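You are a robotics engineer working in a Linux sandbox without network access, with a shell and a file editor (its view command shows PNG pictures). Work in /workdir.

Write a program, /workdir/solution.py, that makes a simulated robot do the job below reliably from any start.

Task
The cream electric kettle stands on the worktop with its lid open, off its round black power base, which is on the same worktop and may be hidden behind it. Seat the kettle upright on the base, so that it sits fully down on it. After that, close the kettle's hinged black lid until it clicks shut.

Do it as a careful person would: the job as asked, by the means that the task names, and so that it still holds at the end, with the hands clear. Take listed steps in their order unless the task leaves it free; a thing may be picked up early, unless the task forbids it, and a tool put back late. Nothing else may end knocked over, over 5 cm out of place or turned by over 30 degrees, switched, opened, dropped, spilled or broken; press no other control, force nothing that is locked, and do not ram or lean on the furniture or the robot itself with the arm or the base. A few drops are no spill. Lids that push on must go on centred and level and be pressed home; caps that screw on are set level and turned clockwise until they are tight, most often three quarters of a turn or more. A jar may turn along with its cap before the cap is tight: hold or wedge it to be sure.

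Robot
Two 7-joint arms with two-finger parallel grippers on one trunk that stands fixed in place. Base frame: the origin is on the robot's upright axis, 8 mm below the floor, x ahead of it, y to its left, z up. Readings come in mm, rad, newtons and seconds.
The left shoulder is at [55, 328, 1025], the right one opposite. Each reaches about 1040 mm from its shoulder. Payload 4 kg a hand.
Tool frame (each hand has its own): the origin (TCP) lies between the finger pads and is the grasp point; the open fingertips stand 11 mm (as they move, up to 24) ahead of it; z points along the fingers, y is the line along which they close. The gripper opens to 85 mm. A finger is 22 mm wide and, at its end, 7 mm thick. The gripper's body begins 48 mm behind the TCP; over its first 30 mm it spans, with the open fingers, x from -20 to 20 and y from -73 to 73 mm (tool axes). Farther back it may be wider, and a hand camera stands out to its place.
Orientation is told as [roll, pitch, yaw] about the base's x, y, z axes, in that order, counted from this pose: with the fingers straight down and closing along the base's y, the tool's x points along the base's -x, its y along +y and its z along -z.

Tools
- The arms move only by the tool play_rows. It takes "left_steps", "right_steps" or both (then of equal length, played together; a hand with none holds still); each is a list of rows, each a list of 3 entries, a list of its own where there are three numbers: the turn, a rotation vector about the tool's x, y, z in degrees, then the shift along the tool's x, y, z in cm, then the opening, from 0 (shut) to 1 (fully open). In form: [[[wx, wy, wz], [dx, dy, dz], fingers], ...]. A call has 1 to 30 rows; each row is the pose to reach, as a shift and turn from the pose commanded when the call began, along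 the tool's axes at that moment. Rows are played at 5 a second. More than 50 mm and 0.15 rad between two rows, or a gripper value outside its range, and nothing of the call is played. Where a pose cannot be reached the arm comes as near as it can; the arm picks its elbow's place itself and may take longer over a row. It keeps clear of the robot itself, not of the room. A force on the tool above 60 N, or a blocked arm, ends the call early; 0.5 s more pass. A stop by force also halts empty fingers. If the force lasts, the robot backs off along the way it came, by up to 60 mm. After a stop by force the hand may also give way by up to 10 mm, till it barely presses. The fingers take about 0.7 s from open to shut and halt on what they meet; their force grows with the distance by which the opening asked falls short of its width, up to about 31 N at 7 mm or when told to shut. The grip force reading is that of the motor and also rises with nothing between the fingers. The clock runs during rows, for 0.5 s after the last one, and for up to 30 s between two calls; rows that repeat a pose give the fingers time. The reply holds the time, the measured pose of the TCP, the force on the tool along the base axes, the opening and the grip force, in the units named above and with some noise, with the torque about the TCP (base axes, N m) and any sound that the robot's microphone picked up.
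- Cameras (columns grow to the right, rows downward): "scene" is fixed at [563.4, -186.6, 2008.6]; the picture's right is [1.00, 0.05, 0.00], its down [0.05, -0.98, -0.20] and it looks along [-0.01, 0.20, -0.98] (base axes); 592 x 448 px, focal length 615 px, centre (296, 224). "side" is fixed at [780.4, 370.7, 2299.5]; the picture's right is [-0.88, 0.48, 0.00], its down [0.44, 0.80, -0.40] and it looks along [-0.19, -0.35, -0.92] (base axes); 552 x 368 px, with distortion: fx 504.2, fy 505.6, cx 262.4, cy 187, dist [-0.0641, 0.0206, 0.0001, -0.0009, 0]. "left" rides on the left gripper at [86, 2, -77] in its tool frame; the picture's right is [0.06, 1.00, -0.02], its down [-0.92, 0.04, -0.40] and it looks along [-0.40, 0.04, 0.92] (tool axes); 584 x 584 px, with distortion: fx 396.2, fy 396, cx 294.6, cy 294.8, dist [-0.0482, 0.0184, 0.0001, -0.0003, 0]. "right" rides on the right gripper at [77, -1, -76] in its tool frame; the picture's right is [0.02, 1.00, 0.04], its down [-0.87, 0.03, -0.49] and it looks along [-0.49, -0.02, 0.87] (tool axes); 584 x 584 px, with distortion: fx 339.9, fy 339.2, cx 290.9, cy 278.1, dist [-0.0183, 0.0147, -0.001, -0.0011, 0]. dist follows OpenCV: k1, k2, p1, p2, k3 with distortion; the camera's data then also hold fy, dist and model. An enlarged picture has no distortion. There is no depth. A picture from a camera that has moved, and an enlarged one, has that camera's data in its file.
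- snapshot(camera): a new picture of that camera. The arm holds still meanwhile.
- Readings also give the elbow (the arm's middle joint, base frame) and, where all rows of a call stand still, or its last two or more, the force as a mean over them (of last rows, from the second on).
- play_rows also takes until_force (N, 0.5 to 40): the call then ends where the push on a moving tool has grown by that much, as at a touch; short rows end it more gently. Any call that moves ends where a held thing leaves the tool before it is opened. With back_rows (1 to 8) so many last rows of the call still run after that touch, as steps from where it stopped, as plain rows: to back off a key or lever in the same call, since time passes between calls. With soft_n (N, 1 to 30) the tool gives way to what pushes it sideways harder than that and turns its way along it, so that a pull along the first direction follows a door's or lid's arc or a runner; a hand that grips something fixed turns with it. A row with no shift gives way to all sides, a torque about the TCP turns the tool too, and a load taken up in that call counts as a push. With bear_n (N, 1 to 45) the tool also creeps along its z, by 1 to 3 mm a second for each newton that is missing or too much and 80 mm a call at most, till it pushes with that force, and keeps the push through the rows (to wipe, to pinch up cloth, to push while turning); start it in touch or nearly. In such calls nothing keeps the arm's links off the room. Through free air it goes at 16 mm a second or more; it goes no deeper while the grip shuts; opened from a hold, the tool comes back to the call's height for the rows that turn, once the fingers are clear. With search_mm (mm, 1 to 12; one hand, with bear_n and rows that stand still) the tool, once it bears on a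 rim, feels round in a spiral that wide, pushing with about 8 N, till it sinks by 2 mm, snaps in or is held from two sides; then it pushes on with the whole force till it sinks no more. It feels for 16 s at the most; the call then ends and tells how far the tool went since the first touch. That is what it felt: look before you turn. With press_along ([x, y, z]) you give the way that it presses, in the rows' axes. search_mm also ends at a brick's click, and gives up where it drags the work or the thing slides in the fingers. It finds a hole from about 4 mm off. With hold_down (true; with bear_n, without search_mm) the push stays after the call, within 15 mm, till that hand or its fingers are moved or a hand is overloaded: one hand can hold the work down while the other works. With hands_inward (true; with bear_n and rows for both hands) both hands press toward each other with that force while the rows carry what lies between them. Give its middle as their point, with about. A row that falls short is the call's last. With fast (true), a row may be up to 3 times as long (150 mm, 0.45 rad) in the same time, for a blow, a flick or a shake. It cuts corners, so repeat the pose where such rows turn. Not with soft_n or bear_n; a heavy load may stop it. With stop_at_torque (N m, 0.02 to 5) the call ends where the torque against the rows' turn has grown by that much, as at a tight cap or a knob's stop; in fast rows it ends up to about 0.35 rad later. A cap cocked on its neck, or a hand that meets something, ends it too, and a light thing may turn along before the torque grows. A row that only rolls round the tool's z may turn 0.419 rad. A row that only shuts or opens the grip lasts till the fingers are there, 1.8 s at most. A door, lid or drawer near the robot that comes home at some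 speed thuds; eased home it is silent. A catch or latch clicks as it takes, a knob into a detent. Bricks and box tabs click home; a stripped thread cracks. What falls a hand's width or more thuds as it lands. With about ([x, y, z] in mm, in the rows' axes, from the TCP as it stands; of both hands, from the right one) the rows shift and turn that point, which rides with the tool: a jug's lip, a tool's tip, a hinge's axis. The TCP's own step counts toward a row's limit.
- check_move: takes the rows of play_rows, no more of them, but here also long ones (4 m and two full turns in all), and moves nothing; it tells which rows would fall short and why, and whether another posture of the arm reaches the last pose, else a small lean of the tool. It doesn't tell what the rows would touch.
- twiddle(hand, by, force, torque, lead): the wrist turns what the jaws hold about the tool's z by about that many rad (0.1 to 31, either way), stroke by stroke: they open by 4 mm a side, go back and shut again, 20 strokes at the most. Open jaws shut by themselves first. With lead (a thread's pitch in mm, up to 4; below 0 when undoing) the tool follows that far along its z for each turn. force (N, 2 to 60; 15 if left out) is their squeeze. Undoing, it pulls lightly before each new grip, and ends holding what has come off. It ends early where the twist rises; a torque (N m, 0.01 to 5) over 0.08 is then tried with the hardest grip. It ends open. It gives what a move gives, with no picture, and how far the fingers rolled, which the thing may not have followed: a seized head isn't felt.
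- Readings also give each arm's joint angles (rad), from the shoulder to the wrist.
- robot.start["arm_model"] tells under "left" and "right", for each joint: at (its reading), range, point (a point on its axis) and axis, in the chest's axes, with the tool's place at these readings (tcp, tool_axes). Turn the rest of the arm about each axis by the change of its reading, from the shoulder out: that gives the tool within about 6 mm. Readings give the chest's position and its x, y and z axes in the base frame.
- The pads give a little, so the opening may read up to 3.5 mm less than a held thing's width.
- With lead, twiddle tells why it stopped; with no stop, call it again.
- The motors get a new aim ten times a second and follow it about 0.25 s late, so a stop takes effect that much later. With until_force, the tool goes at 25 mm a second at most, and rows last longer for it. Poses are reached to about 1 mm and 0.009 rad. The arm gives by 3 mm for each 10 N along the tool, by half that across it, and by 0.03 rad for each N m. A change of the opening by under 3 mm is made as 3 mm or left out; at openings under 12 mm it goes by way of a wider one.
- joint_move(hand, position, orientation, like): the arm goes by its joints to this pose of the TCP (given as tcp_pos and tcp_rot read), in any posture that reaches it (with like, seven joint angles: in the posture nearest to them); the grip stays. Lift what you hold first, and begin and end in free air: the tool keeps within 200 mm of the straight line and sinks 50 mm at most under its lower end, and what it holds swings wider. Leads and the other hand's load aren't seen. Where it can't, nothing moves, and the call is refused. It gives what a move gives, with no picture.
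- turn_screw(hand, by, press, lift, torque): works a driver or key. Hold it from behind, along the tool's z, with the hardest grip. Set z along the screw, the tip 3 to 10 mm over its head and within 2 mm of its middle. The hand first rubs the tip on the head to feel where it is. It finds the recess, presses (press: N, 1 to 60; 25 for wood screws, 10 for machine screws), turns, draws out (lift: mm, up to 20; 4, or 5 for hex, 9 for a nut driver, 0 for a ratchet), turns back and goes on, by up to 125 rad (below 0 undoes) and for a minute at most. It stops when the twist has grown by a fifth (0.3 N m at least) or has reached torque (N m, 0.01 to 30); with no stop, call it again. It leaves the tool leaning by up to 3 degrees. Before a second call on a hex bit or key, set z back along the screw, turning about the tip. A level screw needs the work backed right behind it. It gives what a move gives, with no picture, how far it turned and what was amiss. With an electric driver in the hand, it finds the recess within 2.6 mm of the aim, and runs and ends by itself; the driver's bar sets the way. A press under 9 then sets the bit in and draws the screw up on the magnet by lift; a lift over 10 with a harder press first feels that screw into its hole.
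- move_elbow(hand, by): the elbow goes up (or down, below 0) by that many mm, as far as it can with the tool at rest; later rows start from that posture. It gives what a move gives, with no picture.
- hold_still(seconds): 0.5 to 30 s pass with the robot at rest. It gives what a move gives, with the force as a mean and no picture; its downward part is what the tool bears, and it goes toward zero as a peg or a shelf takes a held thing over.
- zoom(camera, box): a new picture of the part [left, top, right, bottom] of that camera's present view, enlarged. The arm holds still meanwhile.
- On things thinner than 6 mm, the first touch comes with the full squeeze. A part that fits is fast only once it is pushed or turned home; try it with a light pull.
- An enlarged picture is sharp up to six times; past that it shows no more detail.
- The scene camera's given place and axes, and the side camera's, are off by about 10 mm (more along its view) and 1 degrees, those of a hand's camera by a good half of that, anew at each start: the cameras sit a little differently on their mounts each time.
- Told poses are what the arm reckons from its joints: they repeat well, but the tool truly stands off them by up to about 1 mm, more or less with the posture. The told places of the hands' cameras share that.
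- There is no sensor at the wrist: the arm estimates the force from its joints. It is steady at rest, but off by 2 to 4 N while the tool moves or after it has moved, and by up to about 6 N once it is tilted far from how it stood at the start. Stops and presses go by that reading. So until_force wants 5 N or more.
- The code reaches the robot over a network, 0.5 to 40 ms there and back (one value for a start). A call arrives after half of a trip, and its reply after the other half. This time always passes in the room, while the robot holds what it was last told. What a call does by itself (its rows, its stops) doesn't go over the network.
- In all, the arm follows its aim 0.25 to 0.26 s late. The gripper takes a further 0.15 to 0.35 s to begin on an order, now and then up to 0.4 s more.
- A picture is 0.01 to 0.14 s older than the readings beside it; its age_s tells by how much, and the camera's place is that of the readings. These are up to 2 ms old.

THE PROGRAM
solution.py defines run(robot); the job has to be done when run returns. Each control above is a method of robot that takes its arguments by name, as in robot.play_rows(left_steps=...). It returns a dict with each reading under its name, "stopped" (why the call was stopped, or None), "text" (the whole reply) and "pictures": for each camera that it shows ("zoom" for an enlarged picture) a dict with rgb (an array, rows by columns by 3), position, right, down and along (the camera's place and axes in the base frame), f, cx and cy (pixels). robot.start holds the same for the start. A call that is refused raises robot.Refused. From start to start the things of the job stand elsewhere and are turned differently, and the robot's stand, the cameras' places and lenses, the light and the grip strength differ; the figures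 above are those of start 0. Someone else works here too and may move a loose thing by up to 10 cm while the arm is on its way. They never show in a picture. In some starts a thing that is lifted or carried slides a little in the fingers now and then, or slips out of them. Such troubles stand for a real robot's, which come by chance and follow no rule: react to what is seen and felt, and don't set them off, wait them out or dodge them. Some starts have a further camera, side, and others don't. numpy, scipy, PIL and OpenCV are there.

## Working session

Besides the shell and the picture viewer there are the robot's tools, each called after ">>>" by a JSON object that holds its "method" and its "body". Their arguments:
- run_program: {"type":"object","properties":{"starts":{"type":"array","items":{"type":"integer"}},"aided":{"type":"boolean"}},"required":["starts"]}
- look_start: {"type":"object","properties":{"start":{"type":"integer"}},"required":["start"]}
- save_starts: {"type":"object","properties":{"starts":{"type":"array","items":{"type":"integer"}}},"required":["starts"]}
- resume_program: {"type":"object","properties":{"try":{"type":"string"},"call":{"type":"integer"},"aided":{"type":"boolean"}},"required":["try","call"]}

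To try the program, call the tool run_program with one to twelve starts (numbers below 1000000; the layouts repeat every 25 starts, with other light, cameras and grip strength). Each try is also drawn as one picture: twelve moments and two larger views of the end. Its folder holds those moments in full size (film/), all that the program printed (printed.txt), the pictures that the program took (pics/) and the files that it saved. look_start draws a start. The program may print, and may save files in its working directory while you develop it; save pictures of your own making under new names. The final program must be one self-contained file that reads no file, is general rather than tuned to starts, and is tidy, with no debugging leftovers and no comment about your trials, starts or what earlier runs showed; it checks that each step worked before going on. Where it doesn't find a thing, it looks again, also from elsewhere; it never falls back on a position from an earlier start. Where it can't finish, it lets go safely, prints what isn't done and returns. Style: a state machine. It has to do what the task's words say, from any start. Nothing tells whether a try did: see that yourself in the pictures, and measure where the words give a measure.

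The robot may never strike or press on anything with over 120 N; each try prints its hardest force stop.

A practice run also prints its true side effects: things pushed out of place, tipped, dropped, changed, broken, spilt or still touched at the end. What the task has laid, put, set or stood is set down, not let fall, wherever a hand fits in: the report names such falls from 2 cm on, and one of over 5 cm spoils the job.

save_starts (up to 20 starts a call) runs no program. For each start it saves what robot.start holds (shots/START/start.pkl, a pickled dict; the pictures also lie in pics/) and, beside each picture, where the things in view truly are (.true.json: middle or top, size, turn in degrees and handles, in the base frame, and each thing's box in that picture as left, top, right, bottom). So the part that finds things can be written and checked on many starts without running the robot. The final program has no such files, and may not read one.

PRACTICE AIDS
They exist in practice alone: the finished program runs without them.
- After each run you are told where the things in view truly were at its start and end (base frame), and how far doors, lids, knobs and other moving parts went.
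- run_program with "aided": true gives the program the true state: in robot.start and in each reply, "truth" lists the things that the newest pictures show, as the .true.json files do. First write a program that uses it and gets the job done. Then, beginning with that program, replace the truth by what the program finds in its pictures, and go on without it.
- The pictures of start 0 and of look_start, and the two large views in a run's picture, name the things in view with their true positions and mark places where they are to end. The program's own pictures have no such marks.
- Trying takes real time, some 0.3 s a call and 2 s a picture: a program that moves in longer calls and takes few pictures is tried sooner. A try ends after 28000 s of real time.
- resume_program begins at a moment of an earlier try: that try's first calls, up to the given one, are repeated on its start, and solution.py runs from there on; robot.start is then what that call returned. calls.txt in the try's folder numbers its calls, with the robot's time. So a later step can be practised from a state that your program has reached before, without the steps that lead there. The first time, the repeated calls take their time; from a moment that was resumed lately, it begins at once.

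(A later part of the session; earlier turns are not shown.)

```bash
cd /workdir && wc -l src/*.py && cat src/f_job.py
```

```text
   76 src/a_head.py
  103 src/b_shape.py
  178 src/c_arm.py
  352 src/d_sight.py
  241 src/e_plan.py
  364 src/f_job.py
 1314 total
# --------------------------------------------------------------- the states

BAR_WIDTHS = (17.0, 37.0)
PLAIN_CORD, FAINT_CORD = 0.35, 0.2
CORD_STEP, MOST_DRAG = 15.0, 22.0
MOST_SETBACKS, MOST_STATES = 7, 150


class Job:
    """Each state is a method that acts, checks the result and returns the next state."""

    def __init__(self, robot):
        self.arms = [Arm(robot, side) for side in ("left", "right")]
        self.sight = Sight(robot, self.arms)
        self.planner = Planner(self.arms, self.sight)
        self.move = None       # the move for which a hand is at the handle
        self.grip = None       # that hand's pose in the kettle's frame, while it holds it
        self.legs = self.misfits = 0
        self.dragged = 0.0     # how the base has slid while its cord was pushed
        self.untouched = True  # till it is gripped, the kettle stands level on the worktop
        self.pressed = self.clicked = False

    # What the states share.

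    @property
    def layout(self):
        return self.sight.layout

    @property
    def seated(self):
        if self.layout is None:
            return False
        off = self.layout.kettle[:3, 3] - self.layout.base - SEAT_HEIGHT * UP
        return np.hypot(*off[:2]) < 7.5 and abs(off[2]) < 3.0 and lean(self.layout.kettle) < 1.8

    @property
    def shut(self):
        return self.pressed and self.layout.lid < (8.0 if self.clicked else LID_RESTING / 2)

    @property
    def stuck(self):
        return np.linalg.norm(self.dragged) > MOST_DRAG

    @property
    def hooked(self):
        return np.linalg.norm(apply(self.layout.kettle, TOP_BAR) - self.move.arm.aim[:3, 3]) < 45

    def look(self, kettle=None):
        """Look at the things; where they are not found, look again from elsewhere with an idle hand."""
        expected = self.layout if kettle is None else self.layout._replace(kettle=kettle)
        idle = [arm for arm in self.arms if apart(arm.aim, lookout(arm))[0] < 140]
        for number in (3, 1, None):
            if self.sight.look(expected, self.untouched):
                return
            for arm in idle if number else ():
                self.travel(arm, lookout(arm, number))
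        raise Setback("kettle or base was not found")

    def travel(self, arm, goal):
        if steps(arm.aim, goal, 3, 2) > 1:
            for pose, joints in self.planner.route(arm, goal):
                arm.hop(pose, joints)

    def unmoved(self, before):
        """Look, and tell whether the kettle is still where it was."""
        self.look()
        return steps(before, self.layout.kettle, 12, 6) == 1

    def close_in(self, arm, goal):
        """Take a hand near the kettle, watching it; tell whether it stayed in place."""
        kettle = self.layout.kettle
        for other in self.arms:
            if other is not arm:
                self.travel(other, lookout(other))
        for pose, joints in self.planner.route(arm, goal):
            arm.hop(pose, joints)
            if apart(pose, goal)[0] < 200 and not self.unmoved(kettle):
                return False
        return True

    def bring(self, kettle, pace, **options):
        """Move the held kettle to this pose, then see how it lies in the hand."""
        arm = self.move.arm
        arm.brace()
        done = arm.glide(kettle @ self.grip, pace, np.linalg.inv(self.grip), **options)
        self.look(arm.pose @ np.linalg.inv(self.grip))
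        self.grip, loose = np.linalg.inv(self.layout.kettle) @ arm.aim, arm.width < BAR_WIDTHS[0]
        if loose and not (self.hooked and lean(self.layout.kettle) > 3):
            self.grip = None
            raise Setback("the kettle slipped out of the hand")
        if loose or steps(self.grip, self.move.grip, 24, 26) > 1:
            raise Setback("the kettle slid too far in the hand")
        return done

    def keep_course(self):
        """Keep the move's goal on the base; plan anew if that was moved or the kettle has swivelled awkwardly."""
        move, seat = self.move, self.layout.base + SEAT_HEIGHT * UP
        swivel = abs(wrap(angles(self.grip)[0] - angles(move.grip)[0]))
        awkward = swivel > 6 and self.planner.margin(move._replace(grip=self.grip)) <= 0
        if awkward or (move.onto_base and np.linalg.norm(seat - move.goal[:3, 3]) > 10):
            move = self.planner.new_landing(move, self.grip)
        if move.onto_base:
            self.move = move._replace(goal=frame(seat, angles(move.goal)[0]))

    def let_go(self):
        """Open the hand and draw it out of the handle; tell whether the kettle was seen to stay behind."""
        arm, kettle = self.move.arm, self.layout.kettle
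        if arm.opening < LOOSE_OPENING:
            arm.grip(LOOSE_OPENING)
        if self.grip is not None:
            kettle = arm.aim @ np.linalg.inv(self.grip)
            arm.glide(entry(kettle, self.move), 8)
            arm.grip(HOOK_OPENING)
        unladen = arm.load
        arm.glide(backed(arm.aim, STANDOFF), 10, until_force=14)
        seen = self.sight.look(self.layout._replace(kettle=kettle), self.untouched)
        if self.hooked if seen else arm.load > unladen + 4.5:
            arm.grip(0)
            self.grip = self.move.grip
            raise Setback("the hand caught in the handle")
        self.move = self.grip = None
        arm.swing(0)
        return seen

    def set_down(self):
        """Stand the held kettle on the worktop, clear of the base."""
        arm, base, about = self.move.arm, self.layout.base, np.linalg.inv(self.grip)
        rest = upright(arm.aim @ about, base[2])
        if np.linalg.norm(rest[:3, 3] - base) < BASE_BERTH:
            rest[:2, 3] = base[:2] + BASE_BERTH * unit(self.sight.first.kettle[:2, 3] - base[:2])
            height = base[2] + (CARRY_LIFT if self.move.cord is None else CORD_LIFT)
            arm.brace()
            for kettle in (arm.aim @ about, rest):
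                arm.glide(upright(kettle, height) @ self.grip, 10, about)
        arm.glide(shifted(rest, -UP) @ self.grip, 4, about, until_force=20)

    def withdraw(self):
        """Leave the kettle standing and take both hands clear."""
        if self.grip is not None:
            self.set_down()
        if self.move:
            self.let_go()
        for arm in self.arms:
            try:
                self.travel(arm, lookout(arm))
            except Setback:
                self.rear_up(arm)

    def rear_up(self, arm):
        """From any posture: raise the whole arm, then turn its wrist to face the worktop."""
        raised = arm.joints
        raised[1] = min(raised[1], 0.0)
        for goal in (raised, arm.posture(lookout(arm))):
            count = int(np.ceil(np.abs(goal - arm.joints).max() / 1.1 - 0.05))
            for joints in np.linspace(arm.joints, goal, count + 1)[1:]:
                arm.hop(arm.forward(joints)[0], joints)

    # The states.

    def unfold(self):
        """Turn each wrist over, out at the side, so that the hand faces the worktop."""
        for arm in self.arms:
            if arm.aim[0, 3] > 380:
                arm.follow([shifted(arm.aim, (x, 0, 0)) for x in np.linspace(0, 370 - arm.aim[0, 3], 10)])
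            arm.grip(HOOK_OPENING)
            self.rear_up(arm)
        return self.survey

    def survey(self):
        """Look from three pairs of places, which also shows how the cameras sit."""
        seen = []
        for number in (0, 1, 2, 3, 0, 1):
            for arm in self.arms:
                self.travel(arm, lookout(arm, number))
            if self.sight.look(self.layout, self.untouched):
                seen.append(self.sight.last_views)
            if len(seen) == 3:
                cord = self.sight.likeliest_cord(sum(seen, []))
                self.sight.cord = cord if cord.plainness > (FAINT_CORD if self.misfits else PLAIN_CORD) else None
                return self.decide
        raise Setback("kettle or base was not found")

    def decide(self):
        """Choose the next step from what was last seen."""
        if not self.seated:
            return self.give_up if self.stuck else self.approach
        if self.layout.lid > 45:
            return self.tip_lid
        return self.finish if self.shut else self.press_lid

    def approach(self):
        """Choose a move, and take its hand to just before the handle."""
        move = self.planner.next_move()
        move.arm.grip(HOOK_OPENING)
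        if not self.close_in(move.arm, backed(entry(self.layout.kettle, move), STANDOFF)):
            return self.decide
        self.move = move
        return self.grasp

    def grasp(self):
        """Put a finger through the handle and shut the jaws on its top bar."""
        arm = self.move.arm
        for gap in (45, 0):
            kettle = self.layout.kettle
            if not arm.glide(backed(entry(kettle, self.move), gap), until_force=12):
                raise Setback("the hand met something on its way into the handle")
            if not self.unmoved(kettle):
                return self.release
        self.untouched = False
        arm.grip(LOOSE_OPENING)
        cocked = self.layout.kettle @ self.move.grip
        if arm.posture(cocked) is not None:
            arm.glide(cocked, 8)
        arm.grip(0)
        if not BAR_WIDTHS[0] < arm.width < BAR_WIDTHS[1]:
            raise Setback("the fingers missed the handle")
        self.grip, self.legs = np.linalg.inv(self.layout.kettle) @ arm.aim, 0
        return self.lift

    def lift(self):
        """Level the kettle just above where it stood, where it cannot tilt far while the grip beds in."""
        arm, height = self.move.arm, self.layout.kettle[2, 3] + droop(self.layout.kettle) + FIRST_LIFT
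        for _ in range(9):
            level = upright(self.layout.kettle, height)
            if arm.posture(level @ self.grip) is None:
                # The wrist is at its stop; veering about the foot's front edge frees it.
                level = level @ frame(TOE, 10 * arm.sign) @ frame(-TOE)
            self.bring(level, 4)
            if lean(self.layout.kettle) < 1.8:
                return self.carry
        raise Setback("the grip does not hold the kettle level")

    def carry(self):
        """One leg of the way: level and high enough first, then on toward the goal."""
        base, kettle, _ = self.layout
        self.keep_course()
        height = base[2] + (CARRY_LIFT if self.move.onto_base or np.hypot(*(kettle[:2, 3] - base[:2])) < 190
                            else TURN_LIFT)
        here, hover = upright(kettle, height), upright(arrival(self.move), height)
        self.legs += 1
        tolerance = 2.0 + 0.15 * self.legs if self.move.onto_base else 12.0
        if steps(kettle, hover, tolerance, tolerance) == 1:
            return self.clear_cord if self.move.cord else self.lower
        if self.legs > 18:
            raise Setback("the kettle could not be brought over its place")
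        if height - kettle[2, 3] + droop(kettle) > (7 if self.move.onto_base else TURN_LIFT):
            self.bring(here, 6)
            return self.carry
        if steps(here, hover, RUN_IN + 20, 10) > 1:
            hover = upright(gate(self.move), height)
        elif self.move.onto_base:
            self.move.arm.swing(self.move.swing)
        if not self.bring(between(here, hover, 1 / steps(here, hover, 70, 45)), 12):
            raise Setback("the arm was stopped while it carried the kettle")
        return self.carry

    def clear_cord(self):
        """Dip the foot's edge into the seat beside the cord, and ease the cord out over the rim with it."""
        start, bearing = self.layout.kettle, self.move.cord.bearing
        yaw, place = angles(self.move.goal)[0], start[:2, 3]
        for _ in range(12):
            before = self.layout.base
            dipped = frame((*place, before[2] + RIM_HEIGHT + 2.0), bearing, 3.5) @ frame(yaw=yaw - bearing)
            self.bring(dipped, 3, until_force=16)
            base, kettle, _ = self.layout
            if np.linalg.norm(base - before) > 2 * CORD_STEP:
                raise Setback("the base was moved")
            off, self.dragged = base[:2] - kettle[:2, 3], self.dragged + base - before
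            if np.hypot(*off) < 5.0 + 0.2 * np.linalg.norm(self.dragged):
                self.move = self.move._replace(goal=frame(base + SEAT_HEIGHT * UP, yaw))
                return self.lower
            if self.stuck:
                break
            place = kettle[:2, 3] + min(np.hypot(*off), CORD_STEP) * unit(off)
        self.bring(start, 4)
        raise Setback("the cord lies across the seat and does not give way")

    def lower(self):
        """Set the kettle down; on the base it must sink fully into the seat."""
        goal = shifted(self.move.goal, -1.5 * UP)
        for _ in range(2):
            self.bring(goal, 4, until_force=20)
            off = self.layout.kettle[:3, 3] - self.layout.base - SEAT_HEIGHT * UP
            if not self.move.onto_base or self.seated or (np.hypot(*off[:2]) < 6.0 and off[2] < 3.0):
                return self.release
            # With its foot pushed aside, the kettle hangs askew till the hand has followed it.
            goal = upright(self.layout.kettle, goal[2, 3])
        self.misfits += 1
        if self.misfits % 2 == 0:
            raise Setback("the kettle does not sit down on its base")
        return self.carry

    def release(self):
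        return self.decide if self.let_go() else self.recover

    def tip_lid(self):
        """Push the upright lid from behind with the shut fingers, so that it swings down."""
        kettle = self.layout.kettle
        arm, (start, end) = self.planner.stroke(
            [[kettle @ frame((x, 0, 245), 180 + offset, pitch) @ frame((-15, 0, 0)) for x in (135, 25)]
             for offset in range(-90, 91, 15) for pitch in (10, 25)])
        arm.grip(0)
        if self.close_in(arm, start):
            arm.glide(end, 6, until_force=10)
            arm.glide(shifted(between(start, arm.aim, 0.8), 35 * UP))
            self.look()
            if self.layout.lid > 45:
                raise Setback("the lid did not swing down")
        return self.decide

    def press_lid(self):
        """Bear down on the knob with the side of the shut fingers, harder each time, till it clicks."""
        def over(lid, height, yaw, pitch):
            knob = apply(frames(self.layout._replace(lid=lid))[LID], (KNOB_MIDDLE, 0, KNOB_PROFILE[-1][1]))
            return frame(knob + height * UP, yaw, pitch) @ frame((-8, 0, 11))

        arm, (start, end) = self.planner.stroke(
            [[over(self.layout.lid, 35, yaw, pitch), over(0, -4, yaw, pitch)]
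             for yaw in range(-90, 46, 15) for pitch in (5, 15, 25)])
        arm.grip(0)
        if self.close_in(arm, start) and self.layout.lid < 45:
            arm.glide(end, 4, until_force=12)
            for force in (10, 16, 24, 33, 44):
                if arm.clicked:
                    break
                down = TOOL_AXES @ arm.aim[:3, :3].T @ -UP
                arm.follow([arm.aim] * 12, bear_n=force, press_along=down.tolist())
            self.pressed, self.clicked = True, arm.clicked
            arm.glide(start)
            self.look()
            if not self.shut:
                raise Setback("the lid did not click shut")
        return self.decide

    def finish(self):
        """Take the hands clear, and see that the job still holds."""
        self.withdraw()
        self.look()
        return None if self.seated and self.shut else self.decide

    def recover(self):
        self.withdraw()
        return self.survey

    def give_up(self):
        self.withdraw()


def run(robot):
    """Run the states; after a setback, withdraw and look again, and after too many, give up."""
    job = Job(robot)
    state, setbacks = job.unfold, 0
    for count in itertools.count():
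        if state is None or setbacks > MOST_SETBACKS + 2:
            break
        if setbacks >= MOST_SETBACKS or count >= MOST_STATES:
            state = job.give_up
        try:
            state = state()
        except (Setback, robot.Refused) as trouble:
            print("Setback in %s: %s" % (state.__name__, trouble))
            state, setbacks = job.recover, setbacks + 1
    print("The kettle is seated on its base." if job.seated else "Not done: the kettle is not seated on its base.")
    print("The lid is shut." if job.shut else "Not done: the lid has not clicked shut.")
```

```bash
cd /workdir && cat src/c_arm.py src/e_plan.py
```

```text
# -------------------------------------------------------------------- arms

# Hand poses have x along the fingers, y across the jaws and z toward the camera.
TOOL_AXES = np.array([[0.0, 0.0, 1.0], [0.0, -1.0, 0.0], [1.0, 0.0, 0.0]])
TOOL_AT_ZERO = np.diag([-1.0, 1.0, -1.0])
FULL_OPENING = 85.0
HAND_BALLS = np.array([
    (-70, 0, 0, 26), (-105, 0, 0, 42), (-155, 0, 0, 48), (-205, 0, 0, 48), (-255, 0, 0, 50),
    (-309, 0, 0, 58), (-120, 0, -50, 26), (-165, 22, 58, 30), (-165, -22, 58, 30),
    (-85, 0, 86, 28)], float)
WEIGHTS = np.array([19.4, 19.6, 11.7, 9.3])  # N, lumped at elbow, wrist, TCP and kettle


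def ball_joint(turn, sign):
    """A rotation as three turns about z, y and z; the middle one has the given sign."""
    return (np.arctan2(sign * turn[1, 2], sign * turn[0, 2]), sign * np.arccos(np.clip(turn[2, 2], -1.0, 1.0)),
            np.arctan2(sign * turn[2, 1], -sign * turn[2, 0]))


class Arm:
    """One arm: its kinematics, its bulk and its moves."""

    def __init__(self, robot, side):
        self.robot, self.side = robot, side
        self.sign = 1.0 if side == "left" else -1.0
        model = robot.start["arm_model"][side]
        chest = frame(robot.start["chest position"])
        chest[:3, :3] = np.transpose(robot.start["chest axes"])
        self.at = np.array(model["at"])
        self.range = np.array(model["range"])
        self.points = apply(chest, model["point"])
        self.axes = unit(np.array(model["axis"]) @ chest[:3, :3].T)
        self.hand = frame(apply(chest, model["tcp"]))
        self.hand[:3, :3] = chest[:3, :3] @ np.transpose(model["tool_axes"]) @ TOOL_AXES
        self.shoulder, elbow, wrist = self.points[[1, 3, 5]]
        self.upper = np.linalg.norm(elbow - self.shoulder)
        self.fore = np.linalg.norm(wrist - elbow)
        self.hand_length = np.linalg.norm(self.hand[:3, 3] - wrist)
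        self.reply = robot.start
        self.opening = min(self.width, FULL_OPENING)
        self.aim, self.swung = self.pose, 0

    @property
    def pose(self):
        pose = frame(self.reply[self.side + "_tcp_pos"])
        turn = Rotation.from_euler("xyz", self.reply[self.side + "_tcp_rot"]).as_matrix()
        pose[:3, :3] = turn @ TOOL_AT_ZERO @ TOOL_AXES
        return pose

    @property
    def joints(self):
        return np.array(self.reply[self.side + "_joint angles"])

    @property
    def width(self):
        return self.reply[self.side + "_grip_width"]

    @property
    def load(self):
        return -self.reply[self.side + "_wrist_force"][2]

    @property
    def clicked(self):
        return "click" in str(self.reply.get("heard"))

    def forward(self, joints):
        """The hand's pose, and the joints' places and axes, at these angles."""
        chain, places, axes = np.eye(4), [], []
        turns = Rotation.from_rotvec(self.axes * (joints - self.at)[:, None]).as_matrix()
        for point, axis, turn in zip(self.points, self.axes, turns):
            places.append(apply(chain, point))
            axes.append(chain[:3, :3] @ axis)
            link = np.eye(4)
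            link[:3, :3], link[:3, 3] = turn, point - turn @ point
            chain = chain @ link
        return chain @ self.hand, np.array(places), np.array(axes)

    def spare_reach(self, pose):
        wrist = apply(pose, (-self.hand_length, 0, 0))
        return self.upper + self.fore - np.linalg.norm(wrist - self.shoulder)

    def posture(self, pose, swing=0.0):
        """Joint angles for a hand pose, or None; the elbow is on top, or swung aside by `swing`."""
        wrist = apply(pose, (-self.hand_length, 0, 0)) - self.shoulder
        for _ in range(3):
            span = min(np.linalg.norm(wrist), self.upper + self.fore - 1.0)
            cosine = (span ** 2 - self.upper ** 2 - self.fore ** 2) / (2 * self.upper * self.fore)
            bend = np.arccos(np.clip(cosine, -1.0, 1.0))
            rise = np.arctan2(self.fore * np.sin(bend), self.upper + self.fore * np.cos(bend))
            bearing, stoop = np.arctan2(wrist[1], wrist[0]), np.arctan2(np.hypot(*wrist[:2]), wrist[2]) - rise
            upper = Rotation.from_rotvec(np.radians(swing) * unit(wrist)) * Rotation.from_euler("ZY", [bearing, stoop])
            joints = np.array([*ball_joint(upper.as_matrix(), np.sign(stoop)), bend, 0.0, 0.0, 0.0])
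            joints[[0, 2]] *= np.sign([self.axes[0] @ UP, self.axes[2] @ (self.points[3] - self.shoulder)])
            straight, _, axes = self.forward(joints)
            basis = np.column_stack([np.cross(axes[5], axes[4]), axes[5], axes[4]])
            joints[4:] = ball_joint(basis.T @ pose[:3, :3] @ straight[:3, :3].T @ basis, -1.0)
            joints[6] *= np.sign(axes[6] @ axes[4])
            miss = pose[:3, 3] - self.forward(joints)[0][:3, 3]
            wrist = wrist + miss
        inside = np.all(joints > self.range[:, 0] + 0.1) and np.all(joints < self.range[:, 1] - 0.1)
        return joints if inside and np.linalg.norm(miss) < 3.0 else None

    def shoulder_torque(self, joints, kettle):
        """What the shoulder's motor bears (N m) in this posture, with the kettle at that place."""
        hand, places, axes = self.forward(joints)
        levers = np.array([places[3], places[5], hand[:3, 3], kettle]) - places[1]
        return abs(np.cross(WEIGHTS @ levers, UP) @ axes[1]) / 1000.0

    def balls(self, joints=None):
        """Balls (x, y, z, radius) that fill the fingers, the hand and the arm."""
        hand, places, _ = self.forward(self.joints if joints is None else joints)
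        half = self.width / 2
        finger = np.array([(10, half + 4, 0, 14), (-8, half + 5, 0, 15),
                           (-30, half + 14, 0, 19), (-60, half / 2 + 33, 0, 25)])
        balls = np.vstack([finger, finger * (1, -1, 1, 1), HAND_BALLS])
        balls[:, :3] = apply(hand, balls[:, :3])
        links = np.vstack([np.linspace(places[1], places[3], 7), np.linspace(places[3], places[5], 6)])
        return np.vstack([balls, np.column_stack([links, np.full(len(links), 55.0)])])

    def rows(self, poses):
        """Rows of play_rows that lead through these hand poses."""
        rows = []
        for pose in poses:
            step = np.linalg.inv(self.aim) @ pose
            turn = TOOL_AXES @ Rotation.from_matrix(step[:3, :3]).as_rotvec(degrees=True)
            shift = TOOL_AXES @ step[:3, 3] / 10.0
            rows.append([turn.tolist(), shift.tolist(), self.opening / FULL_OPENING])
        return rows

    def note(self, reply, aim):
        """Take in the reply to a move; tell whether the move ran to its end."""
        self.reply = reply
        done = not reply["stopped"] and "out of reach" not in reply["text"]
        self.aim = aim if done else self.pose
        return done

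    def follow(self, poses, **options):
        for first in range(0, len(poses), 30):
            part = poses[first:first + 30]
            reply = self.robot.play_rows(**{self.side + "_steps": self.rows(part)}, **options)
            if not self.note(reply, part[-1]):
                return False
        return True

    def glide(self, goal, pace=12.0, about=np.eye(4), **options):
        """Move with a soft start and end, so that the frame `about` of the hand goes straight."""
        a, b = self.aim @ about, goal @ about
        count = steps(a, b, pace, pace / 3) + 1
        shares = (1 - np.cos(np.pi * np.arange(1, count + 1) / count)) / 2
        back = np.linalg.inv(about)
        return self.follow([between(a, b, share) @ back for share in shares], **options)

    def grip(self, opening):
        self.opening = opening
        self.follow([self.aim] * 3)

    def hop(self, pose, joints):
        """A short move by the joints, into the given posture."""
        turn = Rotation.from_matrix(pose[:3, :3] @ TOOL_AXES @ TOOL_AT_ZERO).as_euler("xyz")
        reply = self.robot.joint_move(hand=self.side, position=pose[:3, 3].tolist(),
                                      orientation=turn.tolist(), like=joints.tolist())
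        if not self.note(reply, pose):
            raise Setback("the %s arm was stopped on its way" % self.side)

    def swing(self, angle):
        """Swing the elbow to this angle with the hand at rest, unless the wrist would have to flip."""
        goal, self.swung = self.posture(self.aim, angle), angle
        change = np.inf if goal is None else np.abs(goal - self.joints).max()
        if change < 2.4:
            for joints in np.linspace(self.joints, goal, 1 + round(change / 0.25))[1:]:
                self.hop(self.aim, joints)

    def brace(self):
        """Renew the elbow's swing, which the arm lets creep back as it moves."""
        if self.swung:
            self.swing(self.swung)


# ---------------------------------------------------------------- planning

HOOK_OPENING, LOOSE_OPENING = 50.0, 39.0
STANDOFF = 100.0
FIRST_LIFT, TURN_LIFT, CARRY_LIFT, CORD_LIFT = 12.0, 15.0, RIM_HEIGHT + 13.0, RIM_HEIGHT + 32.0
RUN_IN = 90.0
BASE_BERTH = 225.0  # from the kettle's axis to the base's, so that its switch misses the rim
CORD_BERTH = 88.0  # from the kettle's axis to a cord that its foot must miss
SHOULDER_STRENGTH = 36.3  # N m
# Poses of the left hand (place, yaw, pitch, roll) that overlook the worktop; it waits in the first.
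LOOKOUTS = [((430, 270, 1290), -42, 20, 0), ((430, 320, 1220), -60, 24, 70),
            ((400, 210, 1260), -22, 27, -70), ((470, 210, 1400), -38, 35, 0)]

# Angles between fingers and bar at which the hand fits, and how well each holds.
HOOKS = {70: 38, 82: 35, 94: 27, 104: 20, 110: 8}
# The kettle's weight would cock the jaws on the bar, so they are shut already cocked by as much.
COCKED = frame(TOP_BAR, pitch=11) @ frame(-TOP_BAR)

# A way to move the kettle: the hand's pose in its frame, where it ends, the elbow's swing there,
# whether that is on the base, and a cord that is in the way.
Move = namedtuple("Move", "worth arm grip goal swing onto_base cord", defaults=(None, 0, False, None))


def lookout(arm, number=0):
    place, yaw, pitch, roll = LOOKOUTS[number]
    return frame(np.multiply(place, (1, arm.sign, 1)), yaw * arm.sign, pitch, roll * arm.sign)


def hook(offset):
    """The hand on the handle's top bar, in the kettle's frame, jaws closing vertically.

    At offset 0 the fingers would point along the bar; the camera is on the outer side.
    """
    bar = TOP_BAR + (0.3 * max(0.0, abs(offset) - 90), 0, 0)
    return frame(bar, 180 + offset, 0, -90 * np.sign(offset)) @ frame((-5, 0, 0))


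def entry(kettle, move):
    """The hand's pose in the handle before it is cocked."""
    return kettle @ np.linalg.inv(COCKED) @ move.grip


def arrival(move):
    """Where the kettle comes down: at the goal, or beside a cord that lies across it."""
    if move.cord is None:
        return move.goal
    return shifted(move.goal, apply(frame(yaw=move.cord.bearing), (move.cord.distance - CORD_BERTH, 0, 0)))


def gate(move):
    """Where the kettle has ended its turn and the elbow swings aside; its arrival, if it need not."""
    toward = unit((move.goal[:3, 3] - move.arm.shoulder) * (1, 1, 0))
    return shifted(arrival(move), -RUN_IN * toward * bool(move.swing))


def backed(pose, by):
    return pose @ frame((-by, 0, 0))


def upright(pose, height):
    return frame((*pose[:2, 3], height), angles(pose)[0])


def droop(kettle):
    """How far the lowest point of the kettle's foot lies under its middle."""
    return -TOE[0] * np.sin(np.radians(lean(kettle)))


def ball_gap(a, b):
    return np.min(np.linalg.norm(a[:, None, :3] - b[:, :3], axis=2) - a[:, 3:] - b[:, 3])


class Planner:
    """Chooses grips and ways that the arms can manage without meeting anything."""

    def __init__(self, arms, sight):
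        self.arms, self.sight = arms, sight
        self.waiting = {arm: arm.balls(arm.posture(lookout(arm))) for arm in arms}

    def solids(self):
        """Boxes to keep out of: all but the lane in which kettle and base were found."""
        far, top = np.inf, self.sight.learnt[0]
        if self.sight.layout is None:
            return [((520, -far, -far), (far, far, top + 360))]
        kettle, base = self.sight.first.kettle[:3, 3], self.sight.first.base
        back = max(base[0] + 100, self.sight.layout.base[0] + 100, kettle[0] + 350)
        return [((420, -far, -far), (base[0] - 190, far, top + 40)),
                ((420, -far, -far), (far, far, top - 20)),
                ((590, -far, -far), (far, min(kettle[1] - 185, base[1] - 150), top + 360)),
                ((base[0] - 20, base[1] + 150, -far), (far, far, top + 190)),
                ((back, -far, -far), (far, far, far))]

    def room(self, arm, joints, layout):
        """The least gap from an arm in this posture to the solids, the other arm and the layout's kettle."""
        balls = arm.balls(joints)
        others = [waiting for other, waiting in self.waiting.items() if other is not arm]
        gaps = [np.linalg.norm(balls[:, :3] - np.clip(balls[:, :3], low, high), axis=1) - balls[:, 3]
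                for low, high in self.solids()]
        return min(np.min(gaps), ball_gap(balls, np.vstack(others + ([kettle_balls(layout)] if layout else []))))

    def ease(self, arm, poses, swing=0.0, layout=None):
        """How easily an arm holds all these poses, up to 40; not above 0 where it cannot."""
        least = min(40.0, *[arm.spare_reach(pose) - 6.0 for pose in poses])
        for pose in poses:
            joints = arm.posture(pose, swing) if least > 0 else None
            if joints is None:
                return 0.0
            play = np.minimum(joints - arm.range[:, 0], arm.range[:, 1] - joints)[[0, 1, 4, 5, 6]].min()
            least = min(least, 200 * (play - 0.1), 200 * (-joints[5] - 0.1), 2 * self.room(arm, joints, layout))
        return least

    def leg(self, arm, a, b, gap):
        """Hops from a to b that keep that gap, or None."""
        count = steps(a, b, 150, 35)
        hops, before = [], arm.joints if a is arm.aim else arm.posture(a)
        for share in np.arange(1, count + 1) / count:
            pose = between(a, b, share)
            joints = arm.posture(pose)
            if joints is None or any(self.room(arm, posture, self.sight.layout) < gap
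                                     for posture in np.linspace(before, joints, 8)[1:]):
                return None
            hops.append((pose, joints))
            before = joints
        return hops

    def route(self, arm, goal):
        """Hops that take an empty hand to the goal."""
        def exits(pose):
            return [[], [backed(pose, 100)], [shifted(pose, 120 * UP)], [shifted(backed(pose, 100), 220 * UP)],
                    [shifted(pose, (-60, 90 * arm.sign, 110)), shifted(pose, (-200, 190 * arm.sign, 170))]]

        joints = arm.posture(goal)
        if joints is None:
            raise Setback("the %s arm cannot reach its goal" % arm.side)
        room = min(self.room(arm, posture, self.sight.layout) for posture in (arm.joints, joints))
        ways = [[arm.aim] + out + middle + into[::-1] + [goal]
                for out, middle, into in itertools.product(exits(arm.aim), ([], [lookout(arm)]), exits(goal))]
        ways.sort(key=lambda way: sum(apart(a, b)[0] + 30 for a, b in zip(way, way[1:])))
        for gap, way in itertools.product(np.unique(np.minimum(room - 3, (8, 25)))[::-1], ways):
            legs = list(itertools.takewhile(bool, (self.leg(arm, a, b, gap) for a, b in zip(way, way[1:]))))
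            if len(legs) == len(way) - 1:
                return sum(legs, [])
        raise Setback("the %s arm has no free way" % arm.side)

    def spare_strength(self, move, kettle, swing):
        joints = move.arm.posture(kettle @ move.grip, swing)
        return 0.0 if joints is None else SHOULDER_STRENGTH - move.arm.shoulder_torque(joints, kettle[:3, 3])

    def margin(self, move):
        """How easily the arm bears the kettle where the move ends; not above 0 where it cannot."""
        places = move.goal, arrival(move)
        if move.worth <= 0 or self.ease(move.arm, [place @ move.grip for place in places], move.swing) <= 0:
            return 0.0
        return 22 * min(self.spare_strength(move, place, move.swing) for place in places)

    def handling(self, move, kettle):
        """The move, worth no more than taking or leaving the kettle there with its grip is easy."""
        inside = entry(kettle, move)
        way_in = self.ease(move.arm, [inside, backed(inside, STANDOFF)], move.swing)
        cocking = self.ease(move.arm, [kettle @ move.grip], move.swing)
        if kettle is not move.goal:
            cocking = max(cocking, 5.0)  # at a pinch the kettle can be taken with the jaws level
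        return move._replace(worth=min(move.worth, way_in, cocking))

    def landings(self, hold):
        """Ways for this hold to end on the base; neither handle nor switch may point at the wall."""
        found = []
        for yaw in range(105, 241, 9):
            goal = frame(self.sight.layout.base + SEAT_HEIGHT * UP, yaw)
            # Far out, the shoulder bears the kettle only with the elbow swung aside.
            for swing in (0, 30, -30, 45, -45, 60, -60):
                move = self.handling(hold._replace(goal=goal, swing=swing, onto_base=True, cord=self.sight.cord), goal)
                margin, liking = self.margin(move), 1 - abs(yaw - 180) / 700 - abs(swing) / 400
                found.append(move._replace(worth=min(move.worth, margin) * liking))
                if margin > 40:
                    break
        return [move for move in found if move.worth > 0]

    def best(self, start, moves):
        """The most worthy of these moves whose whole way from start is free, or None."""
        for move in sorted(moves, key=lambda move: -move.worth):
            way = [between(start, gate(move), share) @ move.grip for share in np.linspace(0.2, 1, 6)]
            if (move.worth > 0 and self.ease(move.arm, way) > 0 and self.spare_strength(move, gate(move), 0) > 0
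                    and all(self.ease(move.arm, way[-1:], share * move.swing) > 0 for share in (0.5, 0.75, 1))):
                return move
        return None

    def new_landing(self, move, grip):
        """Another end for a move under way, for a kettle that now lies in the hand with this grip."""
        landings = [landing for landing in self.landings(move._replace(worth=40.0, grip=grip))
                    if self.handling(landing._replace(grip=move.grip), landing.goal).worth > 0]
        landing = self.best(self.sight.layout.kettle, landings)
        if landing is None:
            raise Setback("the base is out of reach as the kettle lies in the hand")
        return landing._replace(grip=move.grip)

    def seating(self, start, holds, landings):
        picks = [self.handling(hold, start).worth for hold in holds]
        return self.best(start, [move._replace(worth=min(pick, move.worth) + 0.1 * max(pick, move.worth))
                                 for pick, moves in zip(picks, landings) if pick > 0 for move in moves])

    def next_move(self):
        """Onto the base if that is easy, else a turn on the worktop that makes it so."""
        start = self.sight.layout.kettle
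        holds = [Move(worth, arm, COCKED @ hook(side * offset))
                 for arm in self.arms for offset, worth in HOOKS.items() for side in (1, -1)]
        landings = [self.landings(hold) for hold in holds]
        options = [self.seating(start, holds, landings)]
        if options[0] is None or options[0].worth < 15:
            picks = [self.handling(hold, start) for hold in holds]
            for yaw in range(75, 226, 15):
                turned = frame(self.turning_place(), yaw)
                turn = self.best(start, [self.handling(pick._replace(goal=turned), turned)
                                         for pick in picks if pick.worth > 0])
                after = turn and self.seating(turned, holds, landings)
                if after:
                    options.append(turn._replace(worth=0.5 * min(turn.worth, after.worth) + 0.1 * after.worth))
        if not any(options):
            raise Setback("handle or base is out of reach")
        return max(filter(None, options), key=lambda move: move.worth)

    def turning_place(self):
        """Where the kettle stood at first, unless the base has come too near."""
        base, kettle, _ = self.sight.layout
        free = np.linalg.norm(self.sight.first.kettle[:3, 3] - base) > BASE_BERTH
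        return upright(self.sight.first.kettle if free else kettle, base[2])[:3, 3]

    def stroke(self, strokes):
        """The arm and the stroke (a free hand pose and one on the lid) that suit each other best."""
        def worth(option):
            arm, (start, end) = option
            ease = min(self.ease(arm, [start], layout=self.sight.layout), self.ease(arm, [end]), 30.0)
            distance, turn = apart(arm.aim, start)
            return ease / (1 + distance / 2000 + turn / 1000)

        best = max(itertools.product(self.arms, strokes), key=worth)
        if worth(best) <= 0:
            raise Setback("the lid is out of reach")
        return best
```

```bash
cd /workdir && grep -n "" runs/054_start458388/log.txt | sed -n '1,60p' | cut -c1-330; cat dev/trace.py
```

```text
1:UNFOLD
2:    play left 1.8 [373.8, 335.5, 1129.5] F [0.0, 0.0, 0.0] w 50.6 0.0 [-1.9 -0.4 -1.3  1.6 -0.4  1.7 -2.6]    
3:    play right 15.9 [369.9, -335.0, 1129.8] F [0.5, -0.1, -2.4] w 85.1 0.1 [ 1.7  0.2  2.   1.6 -0.1  1.6 -2.9]    
4:    play right 17.6 [369.9, -335.3, 1129.8] F [0.6, -0.5, -2.1] w 49.9 0.1 [ 1.7  0.2  2.   1.6 -0.1  1.6 -2.9]    
5:SURVEY
6:  look 0 True x1 [(468, 493), (561, 704), (216, 277)] 7.8s ERR base [2.2 3.2 0.7] ket [0.8 3.5 1.1] yaw -0.3 lean 0.0/0 lid 81.6/82.0 byaw -172.0 [891.  67.] off [-272.9   16.7    0. ]
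7:  look 1 True x1 [(449, 483), (633, 761), (263, 293)] 0.7s ERR base [ 0.5 -1.1 -0.7] ket [-0.1 -0.4 -0.3] yaw -0.3 lean 0.0/0 lid 81.7/82.0 byaw -172.0 [891.  67.] off [-272.    17.2    0. ]
8:  look 2 True x1 [(450, 494), (593, 712), (246, 276)] 0.7s ERR base [ 0.5 -1.4 -1. ] ket [ 0.5 -0.3 -0.6] yaw -0.4 lean 0.0/0 lid 81.5/82.0 byaw -172.0 [891.  67.] off [-271.6   17.5    0. ]
9:  PLAN cord 124 36 0.53
10:APPROACH
11:  PLAN 23.6 left offset 94 from [620.   83.1 918.4] 1 to [891.5  65.6 934.6] 105 swing 45 2.2s
12:    play left 106.2 [400.3, 210.1, 1259.9] F [-1.0, -0.2, 0.6] w 50.6 0.1 [ 0.2 -0.6  0.   2.1  2.8 -0.6  2.3]    
13:  look 3 True x1 [(404, 447), (573, 686), (231, 276)] 0.7s ERR base [ 0.3 -1.5 -0.6] ket [ 0.2 -0.5 -0.6] yaw -0.3 lean 0.0/0 lid 81.4/82.0 byaw 98.0 [891.  67.] off [-271.5   17.4    0. ]
14:  look 4 True x1 [(370, 412), (610, 732), (195, 251)] 0.7s ERR base [ 0.3 -1.3 -0.5] ket [ 0.3 -0.3 -0.5] yaw -0.5 lean 0.0/0 lid 81.5/82.0 byaw 98.0 [891.  67.] off [-271.5   17.5    0. ]
15:GRASP
16:    play left 156.9 [703.6, 133.0, 1098.5] F [2.9, 3.5, -1.5] w 50.6 0.0 [-0.2  1.  -0.   1.1  1.6 -1.6 -2.6]    
17:  look 5 True x1 [(346, 389), (518, 648), (181, 216)] 0.7s ERR base [ 0.3 -1.3 -0.4] ket [ 0.3 -0.3 -0.4] yaw -0.5 lean 0.0/0 lid 81.6/82.0 byaw 98.0 [891.  67.] off [-271.5   17.5    0. ]
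18:    play left 160.0 [707.6, 88.9, 1097.7] F [2.5, 4.2, -0.2] w 50.6 0.2 [-0.1  1.  -0.   1.1  1.6 -1.6 -2.6]    
19:  look 6 True x1 [(343, 382), (399, 508), (127, 149)] 0.7s ERR base [ 0.3 -1.3 -0.4] ket [ 0.1 -0.3 -0.4] yaw -0.5 lean 0.0/0 lid 81.6/82.0 byaw 98.0 [891.  67.] off [-271.7   17.4    0. ]
20:    play left 162.2 [707.4, 88.8, 1098.2] F [3.3, 2.9, -0.7] w 39.0 0.0 [-0.1  1.  -0.   1.1  1.6 -1.6 -2.6]    
21:    play left 163.9 [707.4, 89.2, 1098.1] F [3.1, 3.3, -1.0] w 39.0 0.0 [-0.1  1.  -0.   1.1  1.6 -1.6 -2.8]    
22:    play left 165.6 [707.6, 89.3, 1098.1] F [3.1, 4.1, -0.3] w 29.1 24.8 [-0.1  1.  -0.   1.1  1.6 -1.6 -2.8]    
23:LIFT
24:    play left 167.2 [707.3, 88.1, 1109.4] F [2.3, 2.8, -9.6] w 29.1 25.0 [-0.1  1.  -0.   1.1  1.6 -1.6 -2.8]    
25:  look 7 True x1 [(342, 371), (374, 483), (132, 159)] 0.6s ERR base [ 0.5 -1.2 -0.5] ket [-1.1 -1.3 -0.4] yaw -0.2 lean 0.6/1 lid 81.6/82.0 byaw 98.0 [891.  67.] off [-274.    15.4   13. ]
26:CARRY
27:    play left 169.4 [706.3, 88.4, 1132.5] F [4.0, 2.8, -1.5] w 28.8 24.5 [-0.1  0.9 -0.   1.1  1.6 -1.6 -2.9]    
28:  look 8 True x1 [(326, 367), (366, 464), (127, 164)] 1.1s ERR base [ 0.4 -1.3 -0.5] ket [25.2  1.4 -4.6] yaw 0.2 lean 14.1/14 lid 2.4/2.9 byaw 98.0 [891.  67.] off [-239.7   18.6   18.9]
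29:CARRY
30:    play left 172.0 [726.1, 88.9, 1134.3] F [2.6, 1.7, -3.7] w 28.8 25.1 [-0.1  1.   0.   1.   1.6 -1.6 -3. ]   OOR 
31:  look 9 True x1 [(310, 350), (391, 472), (133, 155)] 1.1s ERR base [ 0.4 -1.2 -0.5] ket [14.4 -0.7 -4.1] yaw 0.3 lean 8.5/9 lid 2.6/2.9 byaw 98.0 [891.  67.] off [-238.6   17.4   26.4]
32:CARRY
33:    play left 174.0 [727.0, 89.5, 1134.8] F [3.0, 3.1, -10.2] w 28.8 24.8 [-0.1  1.  -0.   0.9  1.6 -1.6 -3. ]   OOR 
34:  look 10 True x1 [(305, 348), (396, 471), (125, 158)] 1.1s ERR base [ 0.4 -1.2 -0.5] ket [14.1  0.6 -4.3] yaw -0.7 lean 8.5/9 lid 2.6/2.9 byaw 98.0 [891.  67.] off [-237.8   18.1   27.2]
35:CARRY
36:    play left 176.1 [726.9, 89.5, 1134.7] F [3.0, 3.0, -10.2] w 28.8 25.2 [-0.1  1.  -0.   0.9  1.6 -1.6 -3. ]   OOR 
37:  look 11 True x1 [(309, 348), (391, 469), (126, 157)] 1.1s ERR base [ 0.4 -1.2 -0.5] ket [15.   0.6 -4.3] yaw -0.7 lean 8.5/9 lid 2.6/2.9 byaw 98.0 [891.  67.] off [-237.8   18.1   27.1]
38:CARRY
39:    play left 178.1 [726.9, 89.5, 1134.7] F [3.1, 3.0, -10.2] w 28.8 25.3 [-0.1  1.  -0.   0.9  1.6 -1.6 -3. ]   OOR 
40:  look 12 True x1 [(307, 348), (394, 470), (129, 156)] 1.1s ERR base [ 0.3 -1.1 -0.5] ket [15.   0.6 -4.3] yaw -0.7 lean 8.5/9 lid 2.6/2.9 byaw 98.0 [891.  67.] off [-237.9   18.1   27.1]
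41:CARRY
42:    play left 180.1 [727.2, 89.6, 1136.0] F [2.4, 2.7, -9.9] w 28.8 25.0 [-0.1  1.  -0.   0.9  1.6 -1.6 -3. ]   OOR 
43:  look 13 True x1 [(305, 348), (392, 470), (130, 157)] 1.1s ERR base [ 0.3 -1.  -0.4] ket [14.3  0.1 -4. ] yaw 0.3 lean 8.5/9 lid 2.6/2.9 byaw 98.0 [891.  67.] off [-237.5   18.1   28.5]
44:CARRY
45:    play left 182.1 [727.2, 89.6, 1136.1] F [2.3, 2.6, -9.9] w 28.8 24.8 [-0.1  1.  -0.   0.9  1.6 -1.6 -3. ]   OOR 
46:  look 14 True x1 [(307, 347), (391, 469), (132, 155)] 1.2s ERR base [ 0.3 -1.  -0.4] ket [14.3  0.2 -3.9] yaw 0.3 lean 8.5/9 lid 2.6/2.9 byaw 98.0 [891.  67.] off [-237.5   18.1   28.5]
47:CARRY
48:    play left 184.1 [727.7, 89.5, 1136.5] F [2.4, 3.4, -9.8] w 28.8 25.1 [-0.1  1.  -0.   1.   1.6 -1.6 -3. ]   OOR 
49:  look 15 True x1 [(308, 350), (400, 470), (135, 150)] 1.1s ERR base [ 0.2 -1.  -0.4] ket [14.6  0.2 -4.2] yaw -0.2 lean 8.4/8 lid 2.5/2.9 byaw 98.0 [891.  67.] off [-237.1   16.5   29.2]
50:CARRY
51:    play left 186.2 [728.0, 89.6, 1136.7] F [2.8, 2.6, -10.8] w 28.8 25.3 [-0.1  1.  -0.   1.   1.6 -1.6 -3. ]   OOR 
52:  look 16 True x1 [(308, 350), (395, 469), (138, 157)] 1.1s ERR base [ 0.2 -1.  -0.4] ket [14.7  0.7 -4. ] yaw -0.2 lean 8.4/8 lid 2.6/2.9 byaw 98.0 [891.  67.] off [-237.    17.    29.4]
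53:CARRY
54:    play left 188.2 [728.0, 89.6, 1136.7] F [2.7, 2.6, -10.8] w 28.8 24.7 [-0.1  1.  -0.   1.   1.6 -1.6 -3. ]   OOR 
55:  look 17 True x1 [(308, 350), (394, 469), (134, 157)] 1.1s ERR base [ 0.1 -0.9 -0.4] ket [14.6  0.7 -3.9] yaw -0.2 lean 8.4/8 lid 2.6/2.9 byaw 98.0 [891.  67.] off [-237.    17.    29.5]
56:CARRY
57:    play left 190.2 [728.4, 89.7, 1136.9] F [2.0, 2.4, -10.8] w 28.8 24.8 [-0.1  1.  -0.   1.   1.6 -1.6 -3. ]   OOR 
58:  look 18 True x1 [(303, 349), (393, 468), (133, 156)] 1.0s ERR base [ 0.1 -0.9 -0.4] ket [13.9  0.8 -3.6] yaw -0.2 lean 8.4/8 lid 2.6/2.9 byaw 98.0 [891.  67.] off [-236.7   17.    29.7]
59:CARRY
60:    play left 192.1 [728.8, 89.8, 1137.5] F [2.3, 2.7, -10.3] w 28.8 24.8 [-0.1  1.  -0.   0.9  1.6 -1.6 -3. ]   OOR 


# ---- development tracing
import pickle, time
np.set_printoptions(precision=1,suppress=True,linewidth=200)
CRUTCH=False
import builtins
def print(*a):
    with open('log.txt','a') as f: builtins.print(*a,file=f)
    if str(a[0]).startswith(('Setback','The ','Not ','  PLAN')): builtins.print(*a)
def _tl(tr,old):
    base,ket,lid=old if old else (None,None,None); T={x['name']:x for x in tr}
    if 'kettle' in T:
        x=T['kettle'];a=np.radians(x['yaw']); ket=frame(np.array([x['centre'][0],x['centre'][1],x['foot_top_z'][0] if x['tilt']==0 else x['centre'][2]-98])-31.5*np.array([np.cos(a),np.sin(a),0]),x['yaw']); _tl.tilt=x['tilt']
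    if 'kettle lid' in T: lid=T['kettle lid']['now']
    for x in tr:
        if x['name']=='kettle base': _tl.byaw=x['yaw']; base=np.array(x['top'])-16.6*UP if 'top' in x else np.array(x['centre'])-12*UP
    return Layout(base,ket,lid)
class _Robot:
    def __init__(s,r): s.r=r; s.start=r.start; s.Refused=r.Refused; s.shots=[]; s.T=None
    def __getattr__(s,n):
        def call(**k):
            try: L=getattr(s.r,n)(**k)
            except s.Refused as e: print('    REFUSED',n,e); raise
            if n=='zoom':
                s.shots.append((k['camera'],L['pictures']['zoom'],L.get('truth')))
                if 'truth' in L: s.T=_tl(L['truth'],s.T)
            else:
                h=k.get('hand') or ('left' if 'left_steps' in k else 'right')
                if n=='play_rows' or L['stopped'] or L.get('heard'): print('   ',n[:4],h,L['t'],L[h+'_tcp_pos'],'F',L[h+'_wrist_force'],'w',L[h+'_grip_width'],L[h+'_grip_force'],np.array(L[h+'_joint angles']),L['stopped'] or '',L.get('heard',''),'OOR' if 'out of reach' in L['text'] else '', L['text'].split('chest axes')[-1].split('\n',1)[-1] if 'bear_n' in k else '')
            return L
        return call
_views,_look,_fit,_run,_next=Sight.views,Sight.look,Sight.fit,run,Planner.next_move
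def views(s,region):
    s.robot.shots=[]; v=_views(s,region); s.rec.append(dict(shots=s.robot.shots,middle=region.mean(0))); return v
def look(s,expected=None,standing=False):
    s.rec=[]; t=time.process_time(); ok=_look(s,expected,standing); T=s.robot.T; n=s.n=getattr(s,'n',-1)+1
    pickle.dump(dict(rec=s.rec,balls=np.vstack([a.balls() for a in s.arms]),expected=expected and tuple(expected),standing=standing,truth=T and tuple(T)),open('look%02d.pkl'%n,'wb'))
    if ok: s.quality=[q for l,q in s.Q if l is s.layout][0]
    L=s.layout if ok else s.last[2]; txt='  look %d %s x%d %s %.1fs'%(n,ok,len(s.rec),s.quality,time.process_time()-t)
    if T:
        txt+=' ERR base %s ket %s yaw %.1f lean %.1f/%s lid %.1f/%.1f'%(L.base-T.base,L.kettle[:3,3]-T.kettle[:3,3],wrap(angles(L.kettle)[0]-angles(T.kettle)[0]),lean(L.kettle),_tl.tilt,L.lid,T.lid)
        txt+=' byaw %s %s off %s'%(_tl.byaw,T.base[:2],L.kettle[:3,3]-L.base)
        if CRUTCH: s.layout=T; s.first=s.first or T; ok=True
    else: txt+=' base %s ket %s yaw %.1f lean %.1f lid %.1f'%(L.base,L.kettle[:3,3],angles(L.kettle)[0],lean(L.kettle),L.lid)
    print(txt); return ok
_match=Sight.match
def match(s,*a):
    m=_match(s,*a); s.ms.append(m); return m
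def fit(s,views,*a):
    s.ms=[]; f=_fit(s,views,*a); M=s.ms[-len(views):]; s.last=(views,M,f.layout); s.Q=getattr(s,'Q',[])[-8:]
    close=np.concatenate([m[2] for m in M])&(abs(s.misses(views,M,f.layout))<1.5); o=np.concatenate([np.where(m[0].dark,s.shapes.owner[m[0].piece],-1) for m in M])
    s.quality=[(int(close[o==k].sum()),int((o==k).sum())) for k in range(3)]; s.Q.append((f.layout,s.quality)); s.last=(0,0,f.layout); return f
Sight.match,Sight.fit=match,fit
def next_move(s,*a):
    t=time.process_time(); m=_next(s,*a); print('  PLAN %.1f'%m.worth,m.arm.side,'offset %.0f'%wrap(angles(m.grip)[0]-180),'from',s.sight.layout.kettle[:3,3],'%.0f'%angles(s.sight.layout.kettle)[0],'to',m.goal[:3,3],'%.0f'%angles(m.goal)[0],'swing',m.swing,'%.1fs'%(time.process_time()-t)); return m
Sight.views,Sight.look,Planner.next_move=views,look,next_move
_cord=Sight.likeliest_cord
def cord(s,v):
    c=_cord(s,v); print('  PLAN cord %d %d %.2f'%c); return c
Sight.likeliest_cord=cord
def _state(name):
    f=getattr(Job,name)
    def g(s): print(name.upper()); return f(s)
    g.__name__=name; setattr(Job,name,g)
for _n in 'unfold survey clear_cord approach grasp lift carry lower release tip_lid press_lid finish recover give_up'.split(): _state(_n)
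def run(robot):
    pickle.dump({k:v for k,v in robot.start.items()},open('start.pkl','wb')); _run(_Robot(robot))
_newl=Planner.new_landing
def new_landing(s,move,grip):
    print('  PLAN anew, swivel %.0f'%wrap(angles(grip)[0]-angles(move.grip)[0])); m=_newl(s,move,grip); print('  PLAN %.1f yaw %.0f swing %d'%(m.worth,angles(m.goal)[0],m.swing)); return m
Planner.new_landing=new_landing
```

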